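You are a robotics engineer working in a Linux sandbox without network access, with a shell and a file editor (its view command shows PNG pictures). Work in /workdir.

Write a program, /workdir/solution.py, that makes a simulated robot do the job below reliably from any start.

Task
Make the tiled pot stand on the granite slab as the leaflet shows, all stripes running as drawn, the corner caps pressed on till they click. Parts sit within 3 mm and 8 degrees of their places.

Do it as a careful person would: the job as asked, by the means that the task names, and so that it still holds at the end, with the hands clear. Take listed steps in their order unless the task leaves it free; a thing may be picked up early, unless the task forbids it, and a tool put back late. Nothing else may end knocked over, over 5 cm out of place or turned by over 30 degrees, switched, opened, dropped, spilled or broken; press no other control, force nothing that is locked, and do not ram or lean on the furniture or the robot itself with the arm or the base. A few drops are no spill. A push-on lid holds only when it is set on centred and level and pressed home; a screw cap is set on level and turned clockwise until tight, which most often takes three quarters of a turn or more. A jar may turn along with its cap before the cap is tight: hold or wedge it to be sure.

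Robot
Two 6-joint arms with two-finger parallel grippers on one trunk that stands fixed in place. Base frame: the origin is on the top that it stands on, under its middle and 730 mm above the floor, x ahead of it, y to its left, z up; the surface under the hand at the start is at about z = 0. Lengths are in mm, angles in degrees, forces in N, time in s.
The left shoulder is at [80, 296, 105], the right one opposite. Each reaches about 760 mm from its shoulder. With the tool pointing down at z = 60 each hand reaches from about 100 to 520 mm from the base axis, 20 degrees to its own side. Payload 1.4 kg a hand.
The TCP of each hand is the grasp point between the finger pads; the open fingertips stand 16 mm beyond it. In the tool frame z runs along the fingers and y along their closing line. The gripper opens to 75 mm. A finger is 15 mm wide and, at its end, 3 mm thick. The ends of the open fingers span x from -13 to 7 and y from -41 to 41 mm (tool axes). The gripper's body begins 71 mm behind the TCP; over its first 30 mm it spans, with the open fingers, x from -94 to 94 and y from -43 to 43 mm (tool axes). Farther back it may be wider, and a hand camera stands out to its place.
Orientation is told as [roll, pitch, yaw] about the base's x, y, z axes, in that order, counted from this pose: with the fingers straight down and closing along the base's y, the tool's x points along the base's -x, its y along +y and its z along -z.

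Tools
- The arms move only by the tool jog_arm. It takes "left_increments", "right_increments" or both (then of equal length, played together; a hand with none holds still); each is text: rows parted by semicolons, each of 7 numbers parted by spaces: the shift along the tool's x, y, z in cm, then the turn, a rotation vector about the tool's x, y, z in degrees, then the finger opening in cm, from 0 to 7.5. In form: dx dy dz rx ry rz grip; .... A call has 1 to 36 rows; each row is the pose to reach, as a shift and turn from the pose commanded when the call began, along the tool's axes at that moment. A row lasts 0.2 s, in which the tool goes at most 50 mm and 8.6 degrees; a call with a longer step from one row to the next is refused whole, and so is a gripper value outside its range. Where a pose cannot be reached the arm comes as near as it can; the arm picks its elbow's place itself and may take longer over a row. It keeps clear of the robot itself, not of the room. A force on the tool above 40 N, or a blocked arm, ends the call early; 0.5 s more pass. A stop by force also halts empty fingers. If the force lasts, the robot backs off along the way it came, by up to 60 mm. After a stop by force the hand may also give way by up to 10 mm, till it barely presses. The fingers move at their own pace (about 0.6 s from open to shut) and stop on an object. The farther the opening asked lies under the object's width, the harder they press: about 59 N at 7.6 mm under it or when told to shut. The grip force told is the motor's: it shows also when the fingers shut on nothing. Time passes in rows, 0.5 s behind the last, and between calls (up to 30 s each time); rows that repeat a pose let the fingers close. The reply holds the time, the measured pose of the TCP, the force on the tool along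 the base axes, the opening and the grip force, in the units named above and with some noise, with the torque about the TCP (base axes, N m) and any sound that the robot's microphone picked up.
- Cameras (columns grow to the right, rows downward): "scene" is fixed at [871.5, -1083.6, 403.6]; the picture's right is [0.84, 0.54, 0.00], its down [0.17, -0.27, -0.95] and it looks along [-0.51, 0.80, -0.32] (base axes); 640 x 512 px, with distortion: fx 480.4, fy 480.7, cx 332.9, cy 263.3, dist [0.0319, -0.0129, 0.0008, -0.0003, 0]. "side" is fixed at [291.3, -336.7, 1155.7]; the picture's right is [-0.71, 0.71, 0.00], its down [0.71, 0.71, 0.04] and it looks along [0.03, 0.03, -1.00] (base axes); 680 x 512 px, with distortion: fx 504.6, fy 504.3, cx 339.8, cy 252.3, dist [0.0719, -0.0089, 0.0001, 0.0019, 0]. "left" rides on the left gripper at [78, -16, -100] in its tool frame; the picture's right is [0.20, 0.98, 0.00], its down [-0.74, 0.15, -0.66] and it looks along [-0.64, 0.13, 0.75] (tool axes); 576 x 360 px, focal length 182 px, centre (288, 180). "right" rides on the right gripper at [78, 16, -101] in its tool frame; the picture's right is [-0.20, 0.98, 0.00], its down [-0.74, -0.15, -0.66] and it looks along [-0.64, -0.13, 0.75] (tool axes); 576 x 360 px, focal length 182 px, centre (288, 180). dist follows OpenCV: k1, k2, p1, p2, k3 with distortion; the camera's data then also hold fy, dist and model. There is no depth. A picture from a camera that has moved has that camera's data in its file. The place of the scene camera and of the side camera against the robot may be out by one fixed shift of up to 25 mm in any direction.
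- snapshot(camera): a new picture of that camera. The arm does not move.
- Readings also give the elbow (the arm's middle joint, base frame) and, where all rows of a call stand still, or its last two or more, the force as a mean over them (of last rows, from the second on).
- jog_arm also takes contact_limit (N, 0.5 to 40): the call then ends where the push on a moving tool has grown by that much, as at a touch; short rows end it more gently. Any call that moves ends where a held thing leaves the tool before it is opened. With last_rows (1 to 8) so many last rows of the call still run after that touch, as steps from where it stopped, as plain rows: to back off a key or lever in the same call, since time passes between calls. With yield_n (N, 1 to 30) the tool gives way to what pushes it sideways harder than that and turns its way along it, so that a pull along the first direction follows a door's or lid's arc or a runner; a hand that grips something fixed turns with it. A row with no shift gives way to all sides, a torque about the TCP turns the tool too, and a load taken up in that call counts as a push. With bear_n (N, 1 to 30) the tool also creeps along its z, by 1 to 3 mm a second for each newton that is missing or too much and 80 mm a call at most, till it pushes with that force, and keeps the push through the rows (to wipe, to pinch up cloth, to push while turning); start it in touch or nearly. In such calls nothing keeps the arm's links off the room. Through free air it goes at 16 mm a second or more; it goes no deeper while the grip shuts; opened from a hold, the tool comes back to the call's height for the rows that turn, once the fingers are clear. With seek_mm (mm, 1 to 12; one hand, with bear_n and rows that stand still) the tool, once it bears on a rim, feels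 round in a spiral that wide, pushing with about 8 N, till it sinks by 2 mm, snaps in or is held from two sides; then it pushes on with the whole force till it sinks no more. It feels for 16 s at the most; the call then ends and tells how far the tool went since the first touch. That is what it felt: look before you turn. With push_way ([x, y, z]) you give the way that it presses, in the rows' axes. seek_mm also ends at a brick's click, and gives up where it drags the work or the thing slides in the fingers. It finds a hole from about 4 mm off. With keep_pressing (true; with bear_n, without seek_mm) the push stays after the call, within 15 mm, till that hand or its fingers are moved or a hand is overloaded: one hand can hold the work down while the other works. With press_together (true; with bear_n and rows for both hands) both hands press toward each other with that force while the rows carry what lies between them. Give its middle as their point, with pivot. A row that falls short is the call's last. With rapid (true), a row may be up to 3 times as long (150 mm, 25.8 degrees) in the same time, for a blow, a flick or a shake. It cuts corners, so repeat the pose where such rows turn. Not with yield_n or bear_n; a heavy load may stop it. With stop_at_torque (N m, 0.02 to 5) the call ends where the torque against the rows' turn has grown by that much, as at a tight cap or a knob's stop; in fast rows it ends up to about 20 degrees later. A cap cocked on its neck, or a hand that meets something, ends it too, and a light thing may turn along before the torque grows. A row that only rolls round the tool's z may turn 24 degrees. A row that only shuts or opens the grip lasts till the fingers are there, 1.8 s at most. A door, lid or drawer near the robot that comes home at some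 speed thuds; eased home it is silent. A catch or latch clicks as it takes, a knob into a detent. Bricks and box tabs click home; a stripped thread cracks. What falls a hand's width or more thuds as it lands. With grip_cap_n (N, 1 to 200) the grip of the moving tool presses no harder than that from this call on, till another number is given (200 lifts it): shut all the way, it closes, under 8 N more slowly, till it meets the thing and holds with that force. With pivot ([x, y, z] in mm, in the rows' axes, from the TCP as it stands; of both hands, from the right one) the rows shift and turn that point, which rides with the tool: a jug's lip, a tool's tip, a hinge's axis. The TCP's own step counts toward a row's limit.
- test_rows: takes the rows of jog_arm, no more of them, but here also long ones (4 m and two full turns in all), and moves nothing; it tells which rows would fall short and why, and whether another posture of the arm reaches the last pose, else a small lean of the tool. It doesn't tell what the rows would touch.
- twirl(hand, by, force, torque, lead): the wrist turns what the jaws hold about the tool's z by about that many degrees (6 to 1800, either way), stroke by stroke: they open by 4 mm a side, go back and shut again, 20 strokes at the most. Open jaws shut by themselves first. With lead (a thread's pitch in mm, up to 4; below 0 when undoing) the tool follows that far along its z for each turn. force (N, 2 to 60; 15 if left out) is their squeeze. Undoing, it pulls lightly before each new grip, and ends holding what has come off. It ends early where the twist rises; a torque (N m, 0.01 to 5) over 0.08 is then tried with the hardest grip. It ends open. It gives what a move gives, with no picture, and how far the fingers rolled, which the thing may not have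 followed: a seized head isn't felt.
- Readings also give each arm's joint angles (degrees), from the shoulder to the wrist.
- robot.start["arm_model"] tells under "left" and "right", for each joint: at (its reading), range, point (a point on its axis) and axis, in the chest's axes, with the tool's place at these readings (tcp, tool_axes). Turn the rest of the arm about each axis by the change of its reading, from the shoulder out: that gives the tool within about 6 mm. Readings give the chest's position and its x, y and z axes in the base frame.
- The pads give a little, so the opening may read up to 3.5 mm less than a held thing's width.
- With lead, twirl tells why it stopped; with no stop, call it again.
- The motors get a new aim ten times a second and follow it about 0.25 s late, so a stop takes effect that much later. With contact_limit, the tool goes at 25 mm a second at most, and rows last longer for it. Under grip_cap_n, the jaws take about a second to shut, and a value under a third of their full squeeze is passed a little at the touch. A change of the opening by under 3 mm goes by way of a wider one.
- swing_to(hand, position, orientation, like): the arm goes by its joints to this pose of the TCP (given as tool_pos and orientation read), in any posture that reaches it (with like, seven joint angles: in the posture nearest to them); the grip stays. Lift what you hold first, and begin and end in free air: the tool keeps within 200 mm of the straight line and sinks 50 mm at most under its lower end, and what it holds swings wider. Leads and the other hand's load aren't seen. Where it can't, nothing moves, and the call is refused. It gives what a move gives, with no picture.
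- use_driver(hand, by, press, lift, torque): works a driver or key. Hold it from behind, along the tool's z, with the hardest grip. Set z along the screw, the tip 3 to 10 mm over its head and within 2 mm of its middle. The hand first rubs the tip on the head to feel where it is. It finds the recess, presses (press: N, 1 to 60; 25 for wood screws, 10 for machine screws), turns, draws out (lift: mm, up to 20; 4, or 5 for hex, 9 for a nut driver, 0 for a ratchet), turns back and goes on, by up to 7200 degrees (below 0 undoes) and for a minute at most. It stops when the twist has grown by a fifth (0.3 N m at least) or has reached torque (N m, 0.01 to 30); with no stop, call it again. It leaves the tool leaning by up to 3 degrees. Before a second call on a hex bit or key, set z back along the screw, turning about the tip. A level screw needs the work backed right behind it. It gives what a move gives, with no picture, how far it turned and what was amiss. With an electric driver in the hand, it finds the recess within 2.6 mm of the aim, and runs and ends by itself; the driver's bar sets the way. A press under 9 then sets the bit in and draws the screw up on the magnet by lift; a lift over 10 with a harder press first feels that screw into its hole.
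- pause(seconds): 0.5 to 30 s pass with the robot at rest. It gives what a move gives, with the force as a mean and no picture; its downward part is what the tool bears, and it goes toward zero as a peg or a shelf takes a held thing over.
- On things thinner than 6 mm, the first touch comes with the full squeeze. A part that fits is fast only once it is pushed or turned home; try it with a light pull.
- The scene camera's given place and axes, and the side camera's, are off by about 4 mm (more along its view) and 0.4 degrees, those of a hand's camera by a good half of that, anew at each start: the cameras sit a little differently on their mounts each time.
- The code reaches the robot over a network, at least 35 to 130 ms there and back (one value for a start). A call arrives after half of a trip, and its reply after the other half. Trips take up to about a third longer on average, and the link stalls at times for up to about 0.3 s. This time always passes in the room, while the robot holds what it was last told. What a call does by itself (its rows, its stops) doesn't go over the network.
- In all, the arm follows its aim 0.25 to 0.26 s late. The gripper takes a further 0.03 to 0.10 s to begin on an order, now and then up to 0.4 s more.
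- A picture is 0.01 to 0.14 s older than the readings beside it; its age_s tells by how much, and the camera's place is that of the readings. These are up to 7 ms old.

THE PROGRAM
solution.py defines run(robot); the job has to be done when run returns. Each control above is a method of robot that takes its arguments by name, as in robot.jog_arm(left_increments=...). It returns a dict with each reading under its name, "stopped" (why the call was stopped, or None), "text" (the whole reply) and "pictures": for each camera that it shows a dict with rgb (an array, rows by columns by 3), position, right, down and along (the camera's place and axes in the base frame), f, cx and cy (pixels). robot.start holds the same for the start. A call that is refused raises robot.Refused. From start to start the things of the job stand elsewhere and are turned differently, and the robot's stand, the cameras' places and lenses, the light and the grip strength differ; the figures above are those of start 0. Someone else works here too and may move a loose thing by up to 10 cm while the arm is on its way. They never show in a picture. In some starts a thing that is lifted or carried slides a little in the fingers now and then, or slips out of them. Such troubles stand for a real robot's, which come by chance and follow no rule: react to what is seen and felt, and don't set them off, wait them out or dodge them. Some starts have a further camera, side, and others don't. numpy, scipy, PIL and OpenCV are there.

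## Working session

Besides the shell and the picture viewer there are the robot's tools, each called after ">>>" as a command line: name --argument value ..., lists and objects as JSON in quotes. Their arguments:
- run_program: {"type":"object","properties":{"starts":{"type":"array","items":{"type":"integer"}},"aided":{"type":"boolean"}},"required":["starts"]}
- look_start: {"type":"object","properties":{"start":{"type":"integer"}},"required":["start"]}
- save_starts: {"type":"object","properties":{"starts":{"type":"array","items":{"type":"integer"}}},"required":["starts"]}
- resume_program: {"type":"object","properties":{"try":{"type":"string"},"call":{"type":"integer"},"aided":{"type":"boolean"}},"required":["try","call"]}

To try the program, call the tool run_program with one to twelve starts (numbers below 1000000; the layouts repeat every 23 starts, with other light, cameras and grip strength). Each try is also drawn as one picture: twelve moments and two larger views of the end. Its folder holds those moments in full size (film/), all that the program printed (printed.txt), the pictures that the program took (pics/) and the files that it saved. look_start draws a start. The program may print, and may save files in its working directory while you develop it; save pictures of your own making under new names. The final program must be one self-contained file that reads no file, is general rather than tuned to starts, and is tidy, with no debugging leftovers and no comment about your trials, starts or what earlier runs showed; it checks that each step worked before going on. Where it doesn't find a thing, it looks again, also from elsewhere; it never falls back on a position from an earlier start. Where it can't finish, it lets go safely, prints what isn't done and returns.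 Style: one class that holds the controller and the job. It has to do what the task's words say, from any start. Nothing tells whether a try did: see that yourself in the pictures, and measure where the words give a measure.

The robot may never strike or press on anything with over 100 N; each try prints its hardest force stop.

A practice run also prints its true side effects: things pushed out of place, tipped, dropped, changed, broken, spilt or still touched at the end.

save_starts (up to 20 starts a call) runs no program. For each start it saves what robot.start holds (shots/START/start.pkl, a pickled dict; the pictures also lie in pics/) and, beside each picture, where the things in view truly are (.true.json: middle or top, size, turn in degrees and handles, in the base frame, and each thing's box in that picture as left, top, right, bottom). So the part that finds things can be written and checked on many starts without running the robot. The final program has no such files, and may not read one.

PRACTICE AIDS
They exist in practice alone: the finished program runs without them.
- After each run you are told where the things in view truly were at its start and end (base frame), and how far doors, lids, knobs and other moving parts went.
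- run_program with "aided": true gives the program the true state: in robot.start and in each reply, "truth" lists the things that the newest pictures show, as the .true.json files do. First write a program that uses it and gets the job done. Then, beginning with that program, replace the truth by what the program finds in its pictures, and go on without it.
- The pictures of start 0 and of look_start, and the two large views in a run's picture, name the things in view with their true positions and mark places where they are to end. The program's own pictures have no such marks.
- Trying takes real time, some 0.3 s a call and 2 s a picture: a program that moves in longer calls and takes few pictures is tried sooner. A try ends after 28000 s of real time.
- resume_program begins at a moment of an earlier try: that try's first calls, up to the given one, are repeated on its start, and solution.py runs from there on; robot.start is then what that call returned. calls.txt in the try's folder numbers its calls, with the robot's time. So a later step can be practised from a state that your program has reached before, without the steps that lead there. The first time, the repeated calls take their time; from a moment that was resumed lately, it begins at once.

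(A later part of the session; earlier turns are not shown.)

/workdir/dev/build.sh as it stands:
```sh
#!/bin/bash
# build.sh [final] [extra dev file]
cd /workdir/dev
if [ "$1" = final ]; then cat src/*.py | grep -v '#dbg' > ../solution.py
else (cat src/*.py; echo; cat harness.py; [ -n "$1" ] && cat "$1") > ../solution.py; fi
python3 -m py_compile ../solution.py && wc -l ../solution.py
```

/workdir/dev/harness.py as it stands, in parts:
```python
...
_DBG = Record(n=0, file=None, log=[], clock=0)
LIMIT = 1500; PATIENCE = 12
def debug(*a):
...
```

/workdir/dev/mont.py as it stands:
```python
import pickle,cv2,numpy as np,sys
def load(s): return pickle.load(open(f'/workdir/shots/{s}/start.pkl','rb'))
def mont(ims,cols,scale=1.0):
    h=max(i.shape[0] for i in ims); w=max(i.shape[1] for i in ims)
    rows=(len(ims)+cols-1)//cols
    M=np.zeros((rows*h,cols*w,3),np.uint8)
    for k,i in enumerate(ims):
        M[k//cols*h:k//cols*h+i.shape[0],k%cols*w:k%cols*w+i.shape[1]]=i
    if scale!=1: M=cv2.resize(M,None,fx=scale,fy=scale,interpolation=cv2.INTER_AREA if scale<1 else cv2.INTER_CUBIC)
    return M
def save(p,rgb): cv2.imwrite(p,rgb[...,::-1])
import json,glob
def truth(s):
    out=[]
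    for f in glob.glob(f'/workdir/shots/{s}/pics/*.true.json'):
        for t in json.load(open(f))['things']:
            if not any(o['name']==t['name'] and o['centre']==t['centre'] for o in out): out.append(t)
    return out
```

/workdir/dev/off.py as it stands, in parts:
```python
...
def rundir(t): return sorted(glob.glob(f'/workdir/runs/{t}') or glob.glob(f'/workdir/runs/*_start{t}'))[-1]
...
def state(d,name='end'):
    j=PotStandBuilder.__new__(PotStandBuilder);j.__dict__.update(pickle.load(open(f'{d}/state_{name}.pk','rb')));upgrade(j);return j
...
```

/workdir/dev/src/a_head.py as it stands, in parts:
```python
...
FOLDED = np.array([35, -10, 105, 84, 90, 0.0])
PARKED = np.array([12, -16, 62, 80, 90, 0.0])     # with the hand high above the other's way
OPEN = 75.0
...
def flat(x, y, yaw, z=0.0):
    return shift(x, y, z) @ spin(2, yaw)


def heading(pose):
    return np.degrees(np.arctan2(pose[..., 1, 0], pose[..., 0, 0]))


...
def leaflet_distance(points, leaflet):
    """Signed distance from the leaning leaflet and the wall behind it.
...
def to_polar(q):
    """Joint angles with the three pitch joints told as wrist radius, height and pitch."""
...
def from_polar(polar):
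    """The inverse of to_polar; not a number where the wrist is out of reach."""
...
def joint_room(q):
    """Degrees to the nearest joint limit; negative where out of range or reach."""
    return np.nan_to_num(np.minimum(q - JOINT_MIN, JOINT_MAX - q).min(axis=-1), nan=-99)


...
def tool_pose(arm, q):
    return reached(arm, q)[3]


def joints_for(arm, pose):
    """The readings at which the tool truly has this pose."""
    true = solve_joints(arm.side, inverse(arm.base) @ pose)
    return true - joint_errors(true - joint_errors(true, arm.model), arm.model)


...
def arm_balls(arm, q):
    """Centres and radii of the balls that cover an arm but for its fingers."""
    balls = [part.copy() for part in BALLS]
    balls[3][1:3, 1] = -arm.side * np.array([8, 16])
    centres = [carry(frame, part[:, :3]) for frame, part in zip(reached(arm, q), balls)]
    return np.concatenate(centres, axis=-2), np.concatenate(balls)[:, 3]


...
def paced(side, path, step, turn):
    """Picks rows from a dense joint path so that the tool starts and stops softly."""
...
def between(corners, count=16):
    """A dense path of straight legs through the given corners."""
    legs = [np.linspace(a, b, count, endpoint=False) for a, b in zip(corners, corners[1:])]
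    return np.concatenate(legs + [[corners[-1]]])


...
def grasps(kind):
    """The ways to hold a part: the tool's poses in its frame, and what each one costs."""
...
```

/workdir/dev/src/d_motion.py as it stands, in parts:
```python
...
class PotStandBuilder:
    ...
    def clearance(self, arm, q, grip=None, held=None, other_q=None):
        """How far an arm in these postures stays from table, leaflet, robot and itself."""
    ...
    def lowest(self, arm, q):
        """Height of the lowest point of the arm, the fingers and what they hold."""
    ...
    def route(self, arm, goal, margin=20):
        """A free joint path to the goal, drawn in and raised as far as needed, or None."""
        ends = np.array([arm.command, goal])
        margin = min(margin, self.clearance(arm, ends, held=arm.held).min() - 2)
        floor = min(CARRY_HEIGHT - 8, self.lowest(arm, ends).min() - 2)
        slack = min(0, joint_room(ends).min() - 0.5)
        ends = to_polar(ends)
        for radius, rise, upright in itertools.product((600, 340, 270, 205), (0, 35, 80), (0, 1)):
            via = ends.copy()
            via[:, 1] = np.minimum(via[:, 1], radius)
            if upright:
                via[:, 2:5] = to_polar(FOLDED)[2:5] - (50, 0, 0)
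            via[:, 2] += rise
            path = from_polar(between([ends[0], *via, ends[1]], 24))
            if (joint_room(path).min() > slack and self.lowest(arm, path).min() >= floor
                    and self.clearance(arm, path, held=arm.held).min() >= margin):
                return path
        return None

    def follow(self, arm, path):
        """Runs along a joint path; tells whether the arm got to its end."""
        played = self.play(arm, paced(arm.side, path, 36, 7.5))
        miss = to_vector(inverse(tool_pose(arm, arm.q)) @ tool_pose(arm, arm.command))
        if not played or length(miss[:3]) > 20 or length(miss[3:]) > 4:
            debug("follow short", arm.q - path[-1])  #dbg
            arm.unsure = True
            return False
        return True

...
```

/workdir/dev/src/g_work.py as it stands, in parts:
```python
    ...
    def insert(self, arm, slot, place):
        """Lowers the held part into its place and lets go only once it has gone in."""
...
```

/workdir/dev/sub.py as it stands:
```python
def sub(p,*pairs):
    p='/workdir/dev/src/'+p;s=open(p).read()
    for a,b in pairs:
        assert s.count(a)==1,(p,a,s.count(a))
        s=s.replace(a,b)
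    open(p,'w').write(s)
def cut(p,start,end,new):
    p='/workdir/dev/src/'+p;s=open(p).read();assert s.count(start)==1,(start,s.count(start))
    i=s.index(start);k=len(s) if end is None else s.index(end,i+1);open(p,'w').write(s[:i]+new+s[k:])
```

```bash
cd /workdir/dev; cat > t48.py <<'E'
from off import *
import off; off.debug=lambda *a:0
rng=np.random.default_rng(0)
for d in sorted(glob.glob('/workdir/runs/011_*'))+sorted(glob.glob('/workdir/runs/007_*')):
    try: j=state(d,'end')
    except Exception as e: print(d,e); continue
    out=[]
    for a in j.arms: a.q=PARKED.copy();a.command=PARKED.copy();a.held=None;a.grip=OPEN
    for a in j.arms:
        L=j.lookouts[rng.choice(len(j.lookouts),60)];L=L[j.clearance(a,L)>20]
        G=joints_for(a,np.array([flat(rng.uniform(100,700),a.side*rng.uniform(-300,550),rng.uniform(0,360),44)@grasps('cap')[0][rng.integers(144)] for _ in range(200)]));G=G[joint_room(G)>2];G=G[j.clearance(a,G)>5][:40]
        bad=0;rows=[]
        for q in np.vstack([L,G]):
            a.command=PARKED.copy();p=j.route(a,q);bad+=p is None
            if p is not None: rows.append(len(paced(a.side,p,36,7.5)))
        out.append((round(float(j.clearance(a,PARKED))),bad,len(L)+len(G),int(np.mean(rows)),round(float(j.lowest(a,PARKED)))))
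    print(d[-12:],round(heading(j.leaflet)),out,flush=True)
E
python3 t48.py
```

```text
s/011_start1 -46 [(55, 0, 94, 17, 63), (58, 5, 51, 15, 66)]
/011_start13 0 [(58, 0, 94, 16, 66), (56, 0, 92, 17, 64)]
/011_start16 44 [(54, 4, 50, 16, 62), (55, 0, 96, 16, 63)]
s/011_start2 0 [(54, 0, 94, 17, 62), (53, 0, 91, 17, 61)]
/011_start21 0 [(54, 0, 97, 17, 62), (56, 0, 94, 17, 64)]
s/011_start3 44 [(57, 5, 51, 15, 65), (54, 0, 94, 17, 62)]
s/011_start4 0 [(57, 0, 93, 17, 65), (56, 0, 94, 18, 64)]
s/011_start6 44 [(56, 7, 63, 15, 64), (55, 0, 93, 16, 63)]
s/011_start8 -46 [(55, 0, 92, 16, 63), (57, 7, 42, 15, 65)]
s/011_start9 0 [(55, 0, 93, 16, 63), (53, 0, 90, 17, 61)]
s/007_start0 44 [(57, 5, 41, 16, 65), (55, 0, 90, 16, 63)]
/007_start11 -44 [(58, 0, 92, 17, 66), (55, 9, 57, 16, 63)]
/007_start13 0 [(60, 0, 95, 17, 68), (57, 0, 91, 17, 65)]
numpy/_core/fromnumeric.py:3860: RuntimeWarning: Mean of empty slice.
  return _methods._mean(a, axis=axis, dtype=dtype,
numpy/_core/_methods.py:144: RuntimeWarning: invalid value encountered in scalar divide
  ret = ret.dtype.type(ret / rcount)
Traceback (most recent call last):
  File "/workdir/dev/t48.py", line 16, in <module>
    out.append((round(float(j.clearance(a,PARKED))),bad,len(L)+len(G),int(np.mean(rows)),round(float(j.lowest(a,PARKED)))))
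                                                                      ~~~^^^^^^^^^^^^^^^
ValueError: cannot convert float NaN to integer
```

```bash
cd /workdir/dev; cat > t48.py <<'E'
from off import *
import off; off.debug=lambda *a:0
rng=np.random.default_rng(0)
for d in ['011_start1','011_start16','011_start6']:
    j=state(rundir(d),'end');print(d,j.leaflet[:2,3],heading(j.leaflet))
    for a in j.arms: a.q=PARKED.copy();a.command=PARKED.copy();a.held=None;a.grip=OPEN
    for a in j.arms:
        L=j.lookouts[rng.choice(len(j.lookouts),60)];L=L[j.clearance(a,L)>20]
        G=joints_for(a,np.array([flat(rng.uniform(100,700),a.side*rng.uniform(-300,550),rng.uniform(0,360),44)@grasps('cap')[0][rng.integers(144)] for _ in range(200)]));G=G[joint_room(G)>2];G=G[j.clearance(a,G)>5][:40]
        for q in np.vstack([L,G]):
            p=j.route(a,q)
            if p is None:
                print(a.name,q.round(),tool_pose(a,q)[:3,3].round(),round(float(j.clearance(a,q))))
E
python3 t48.py
```

```text
011_start1 [525. -15.] -46.0
right [-116.   25.   75.   61.   94.   45.] [-113. -706.  121.] 26
right [-124.   18.   74.   46.  101.    7.] [-230. -686.  194.] 57
right [-107.  -11.  117.   32.  106.  -60.] [-125. -620.  167.] 57
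right [-123.   12.   89.   34.   90.  110.] [-185. -751.  214.] 30
right [ 85.  23.  91.  55. 119.  66.] [129.  97.  63.] 12
011_start16 [555. -80.] 44.0
left [-124.   -0.  102.   46.   75.   59.] [-71. 644. 162.] 43
left [-122.   29.   75.   42.  100.  -46.] [-252.  691.  105.] 53
011_start6 [555. -10.] 44.0
left [-109.   22.   90.   41.   98.  -73.] [-151.  714.   89.] 55
left [-122.  -11.  121.   34.   87.  -39.] [-130.  569.  106.] 55
left [-97. -10. 118.  67.  83.  61.] [ 89. 526. 108.] 53
left [-122.   28.   76.   37.   99.   59.] [-209.  753.  110.] 55
left [-124.   18.   89.   50.  105.   46.] [-181.  640.   94.] 55
left [-58. -11. 128.  62.  91.   4.] [149. 444.  64.] 21
```

```bash
cd /workdir/dev; cat > /tmp/e4.py <<'E'
import sys; sys.path.insert(0,'/workdir/dev')
from sub import *
sub('d_motion.py',("            via[:, 1] = np.minimum(via[:, 1], radius)\n","            via[:, 1] = np.clip(via[:, 1], 190 * upright, radius)\n"))
E
python3 /tmp/e4.py; python3 t48.py; sed -n '/def step/,$p' src/g_work.py
```

```text
011_start1 [525. -15.] -46.0
right [-116.   25.   75.   61.   94.   45.] [-113. -706.  121.] 26
right [-124.   18.   74.   46.  101.    7.] [-230. -686.  194.] 57
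right [-107.  -11.  117.   32.  106.  -60.] [-125. -620.  167.] 57
right [-123.   12.   89.   34.   90.  110.] [-185. -751.  214.] 30
right [ 85.  23.  91.  55. 119.  66.] [129.  97.  63.] 12
011_start16 [555. -80.] 44.0
left [-124.   -0.  102.   46.   75.   59.] [-71. 644. 162.] 43
left [-122.   29.   75.   42.  100.  -46.] [-252.  691.  105.] 53
011_start6 [555. -10.] 44.0
left [-109.   22.   90.   41.   98.  -73.] [-151.  714.   89.] 55
left [-122.  -11.  121.   34.   87.  -39.] [-130.  569.  106.] 55
left [-97. -10. 118.  67.  83.  61.] [ 89. 526. 108.] 53
left [-122.   28.   76.   37.   99.   59.] [-209.  753.  110.] 55
left [-124.   18.   89.   50.  105.   46.] [-181.  640.   94.] 55
left [-58. -11. 128.  62.  91.   4.] [149. 444.  64.] 21
    def step(self, kind):
        """Does the next thing toward filling a place of this kind."""
        keep(self, _DBG.n)  #dbg
        nearly = self.at_slot(kind)
        if self.active.held is not None:
            self.deliver(self.active)
        elif self.lost is not None:
            self.recover(kind)
        elif nearly is not None:
            caps = self.count("cap")
            self.seat(*nearly)
            if self.count("cap") > caps:
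                self.click_caps()
        else:
            self.fetch(kind)

    def assemble(self):
        """Fills the places in the leaflet's order; stops at a step that cannot be finished."""
        for kind in STEPS:
            patience = 0
            while any(slot.kind == kind for slot in self.slots):
                left = len(self.slots)
                self.step(kind)
                patience = 0 if len(self.slots) < left else patience + 1
                if patience > PATIENCE:
                    raise LookupError(f"one {NAMES[kind]} could not be found or put in its place")
            self.click_caps()

    def work(self):
        try:
            if self.slab is None:
                self.survey()
            for _ in range(3):
                self.assemble()
                self.inspect()
                if not self.slots:
                    break
        except LookupError as error:
            print("Stopped:", error)
            debug(_tb.format_exc())  #dbg
        self.withdraw()

    def withdraw(self):
        """Puts down what is held, takes the hands away and tells what is not done."""
        for arm in self.arms:
            for _ in range(3):
                if arm.held is not None:
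                    with suppress(LookupError):
                        self.set_down(arm)
            if self.slab is not None:
                self.park(arm)
        for kind in STEPS:
            missing = sum(slot.kind == kind for slot in self.slots)
            if missing:
                print(f"Not done: {missing} x {NAMES[kind]} not in place")
        if self.clicks < self.count("cap"):
            print("Not done: a corner cap was not heard to click")
```

```bash
cd /workdir/dev; cat > /tmp/e4.py <<'E'
import sys; sys.path.insert(0,'/workdir/dev')
from sub import *
sub('d_motion.py',("            via[:, 1] = np.clip(via[:, 1], 190 * upright, radius)\n","            via[:, 1] = np.clip(via[:, 1], *radii)\n"),
("        for radius, rise, upright in itertools.product((600, 340, 270, 205), (0, 35, 80), (0, 1)):\n",
"        spans = (0, 600), (0, 340), (0, 270), (190, 205), (250, 270), (330, 340)\n        for radii, rise, upright in itertools.product(spans, (0, 35, 80), (0, 1)):\n"))
E
python3 /tmp/e4.py; python3 t48.py; ./build.sh
```

```text
011_start1 [525. -15.] -46.0
right [-116.   25.   75.   61.   94.   45.] [-113. -706.  121.] 26
right [-124.   18.   74.   46.  101.    7.] [-230. -686.  194.] 57
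right [-107.  -11.  117.   32.  106.  -60.] [-125. -620.  167.] 57
right [-123.   12.   89.   34.   90.  110.] [-185. -751.  214.] 30
right [ 85.  23.  91.  55. 119.  66.] [129.  97.  63.] 12
011_start16 [555. -80.] 44.0
left [-124.   -0.  102.   46.   75.   59.] [-71. 644. 162.] 43
left [-122.   29.   75.   42.  100.  -46.] [-252.  691.  105.] 53
011_start6 [555. -10.] 44.0
left [-109.   22.   90.   41.   98.  -73.] [-151.  714.   89.] 55
left [-122.  -11.  121.   34.   87.  -39.] [-130.  569.  106.] 55
left [-97. -10. 118.  67.  83.  61.] [ 89. 526. 108.] 53
left [-122.   28.   76.   37.   99.   59.] [-209.  753.  110.] 55
left [-124.   18.   89.   50.  105.   46.] [-181.  640.   94.] 55
left [-58. -11. 128.  62.  91.   4.] [149. 444.  64.] 21
1955 ../solution.py
```

```bash
cd /workdir/dev; cat > t49.py <<'E'
from off import *
j=state(rundir('011_start6'),'end')
for a in j.arms: a.q=PARKED.copy();a.command=PARKED.copy();a.held=None;a.grip=OPEN
a=j.arms[0];q=np.array([-58,-11,128,62,91,4.])
ends=to_polar(np.array([PARKED,q]))
for radii in (0,600),(190,205),(250,270):
  for up in 0,1:
    via=ends.copy();via[:,1]=np.clip(via[:,1],*radii)
    if up: via[:,2:5]=to_polar(FOLDED)[2:5]-(50,0,0)
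    path=from_polar(between([ends[0],*via,ends[1]],6));c,r=arm_balls(a,path)
    print(radii,up,joint_room(path).min().round(),j.clearance(a,path).round(),(leaflet_distance(c,j.leaflet)-r).min(axis=1).round()[6:])
E
python3 t49.py
```

```text
(0, 600) 0 8.0 [56. 56. 56. 56. 56. 56. 56. 56. 49. 28. 18. 16. 20. 20. 20. 20. 20. 20. 20.] [120.  80.  49.  28.  18.  16.  20.  20.  20.  20.  20.  20.  20.]
(0, 600) 1 -1.0 [ 56.  56.  56.  56.  56.  17. -45. -31. -10.  16.  46.  40.  20.  20.  20.  20.  20.  20.  20.] [180. 151. 119.  89.  64.  40.  20.  20.  20.  20.  20.  20.  20.]
(190, 205) 0 8.0 [ 56.  56.  56.  56.  56.  46.  34.  -4. -24. -32. -24.  -5.  20.  20.  20.  20.  20.  20.  20.] [ 47.   3. -24. -32. -24.  -5.  20.  20.  20.  20.  20.  20.  20.]
(190, 205) 1 8.0 [56. 56. 56. 56. 56. 56. 56. 56. 47. 30. 21. 18. 20. 20. 20. 20. 20. 20. 20.] [108.  74.  47.  30.  21.  18.  20.  20.  20.  20.  20.  20.  20.]
(250, 270) 0 -99.0 [ 56.  56.  56.  53.  35.  17.  nan -46. -73. -86. -80. -61. -33. -24. -15.  -6.   3.  11.  20.] [ nan -40. -73. -86. -80. -61. -33. -24. -15.  -6.   3.  11.  20.]
(250, 270) 1 8.0 [ 56.  56.  56.  56.  56.  56.  56.  31.  -2. -24. -35. -37. -33. -24. -15.  -6.   2.  11.  20.] [ 74.  31.  -2. -24. -35. -37. -33. -24. -15.  -6.   2.  11.  20.]
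```

```bash
cd /workdir/dev; cat > /tmp/e4.py <<'E'
import sys; sys.path.insert(0,'/workdir/dev')
from sub import *
cut('d_motion.py','        spans = (0, 600)','    def follow(','''        best, most = None, max(margin - 8, margin / 2)
        for radius, rise, upright in itertools.product((600, 340, 270, 205), (0, 35, 80), (0, 1)):
            via = ends.copy()
            via[:, 1] = np.clip(via[:, 1], 190 * upright, radius)
            if upright:
                via[:, 2:5] = to_polar(FOLDED)[2:5] - (50, 0, 0)
            via[:, 2] += rise
            path = from_polar(between([ends[0], *via, ends[1]], 24))
            if joint_room(path).min() > slack and self.lowest(arm, path).min() >= floor:
                room = self.clearance(arm, path, held=arm.held).min()
                if room >= margin:
                    return path
                if room > most:
                    best, most = path, room
        return best

''')
E
python3 /tmp/e4.py; python3 t48.py; sed -i 's/LIMIT = 1500; PATIENCE = 12/LIMIT = 1400; PATIENCE = 14/' harness.py; ./build.sh
```

```text
011_start1 [525. -15.] -46.0
right [-116.   25.   75.   61.   94.   45.] [-113. -706.  121.] 26
right [-124.   18.   74.   46.  101.    7.] [-230. -686.  194.] 57
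right [-107.  -11.  117.   32.  106.  -60.] [-125. -620.  167.] 57
right [-123.   12.   89.   34.   90.  110.] [-185. -751.  214.] 30
011_start16 [555. -80.] 44.0
left [-124.   -0.  102.   46.   75.   59.] [-71. 644. 162.] 43
left [-122.   29.   75.   42.  100.  -46.] [-252.  691.  105.] 53
011_start6 [555. -10.] 44.0
left [-109.   22.   90.   41.   98.  -73.] [-151.  714.   89.] 55
left [-97. -10. 118.  67.  83.  61.] [ 89. 526. 108.] 53
left [-122.   28.   76.   37.   99.   59.] [-209.  753.  110.] 55
left [-124.   18.   89.   50.  105.   46.] [-181.  640.   94.] 55
1958 ../solution.py
```

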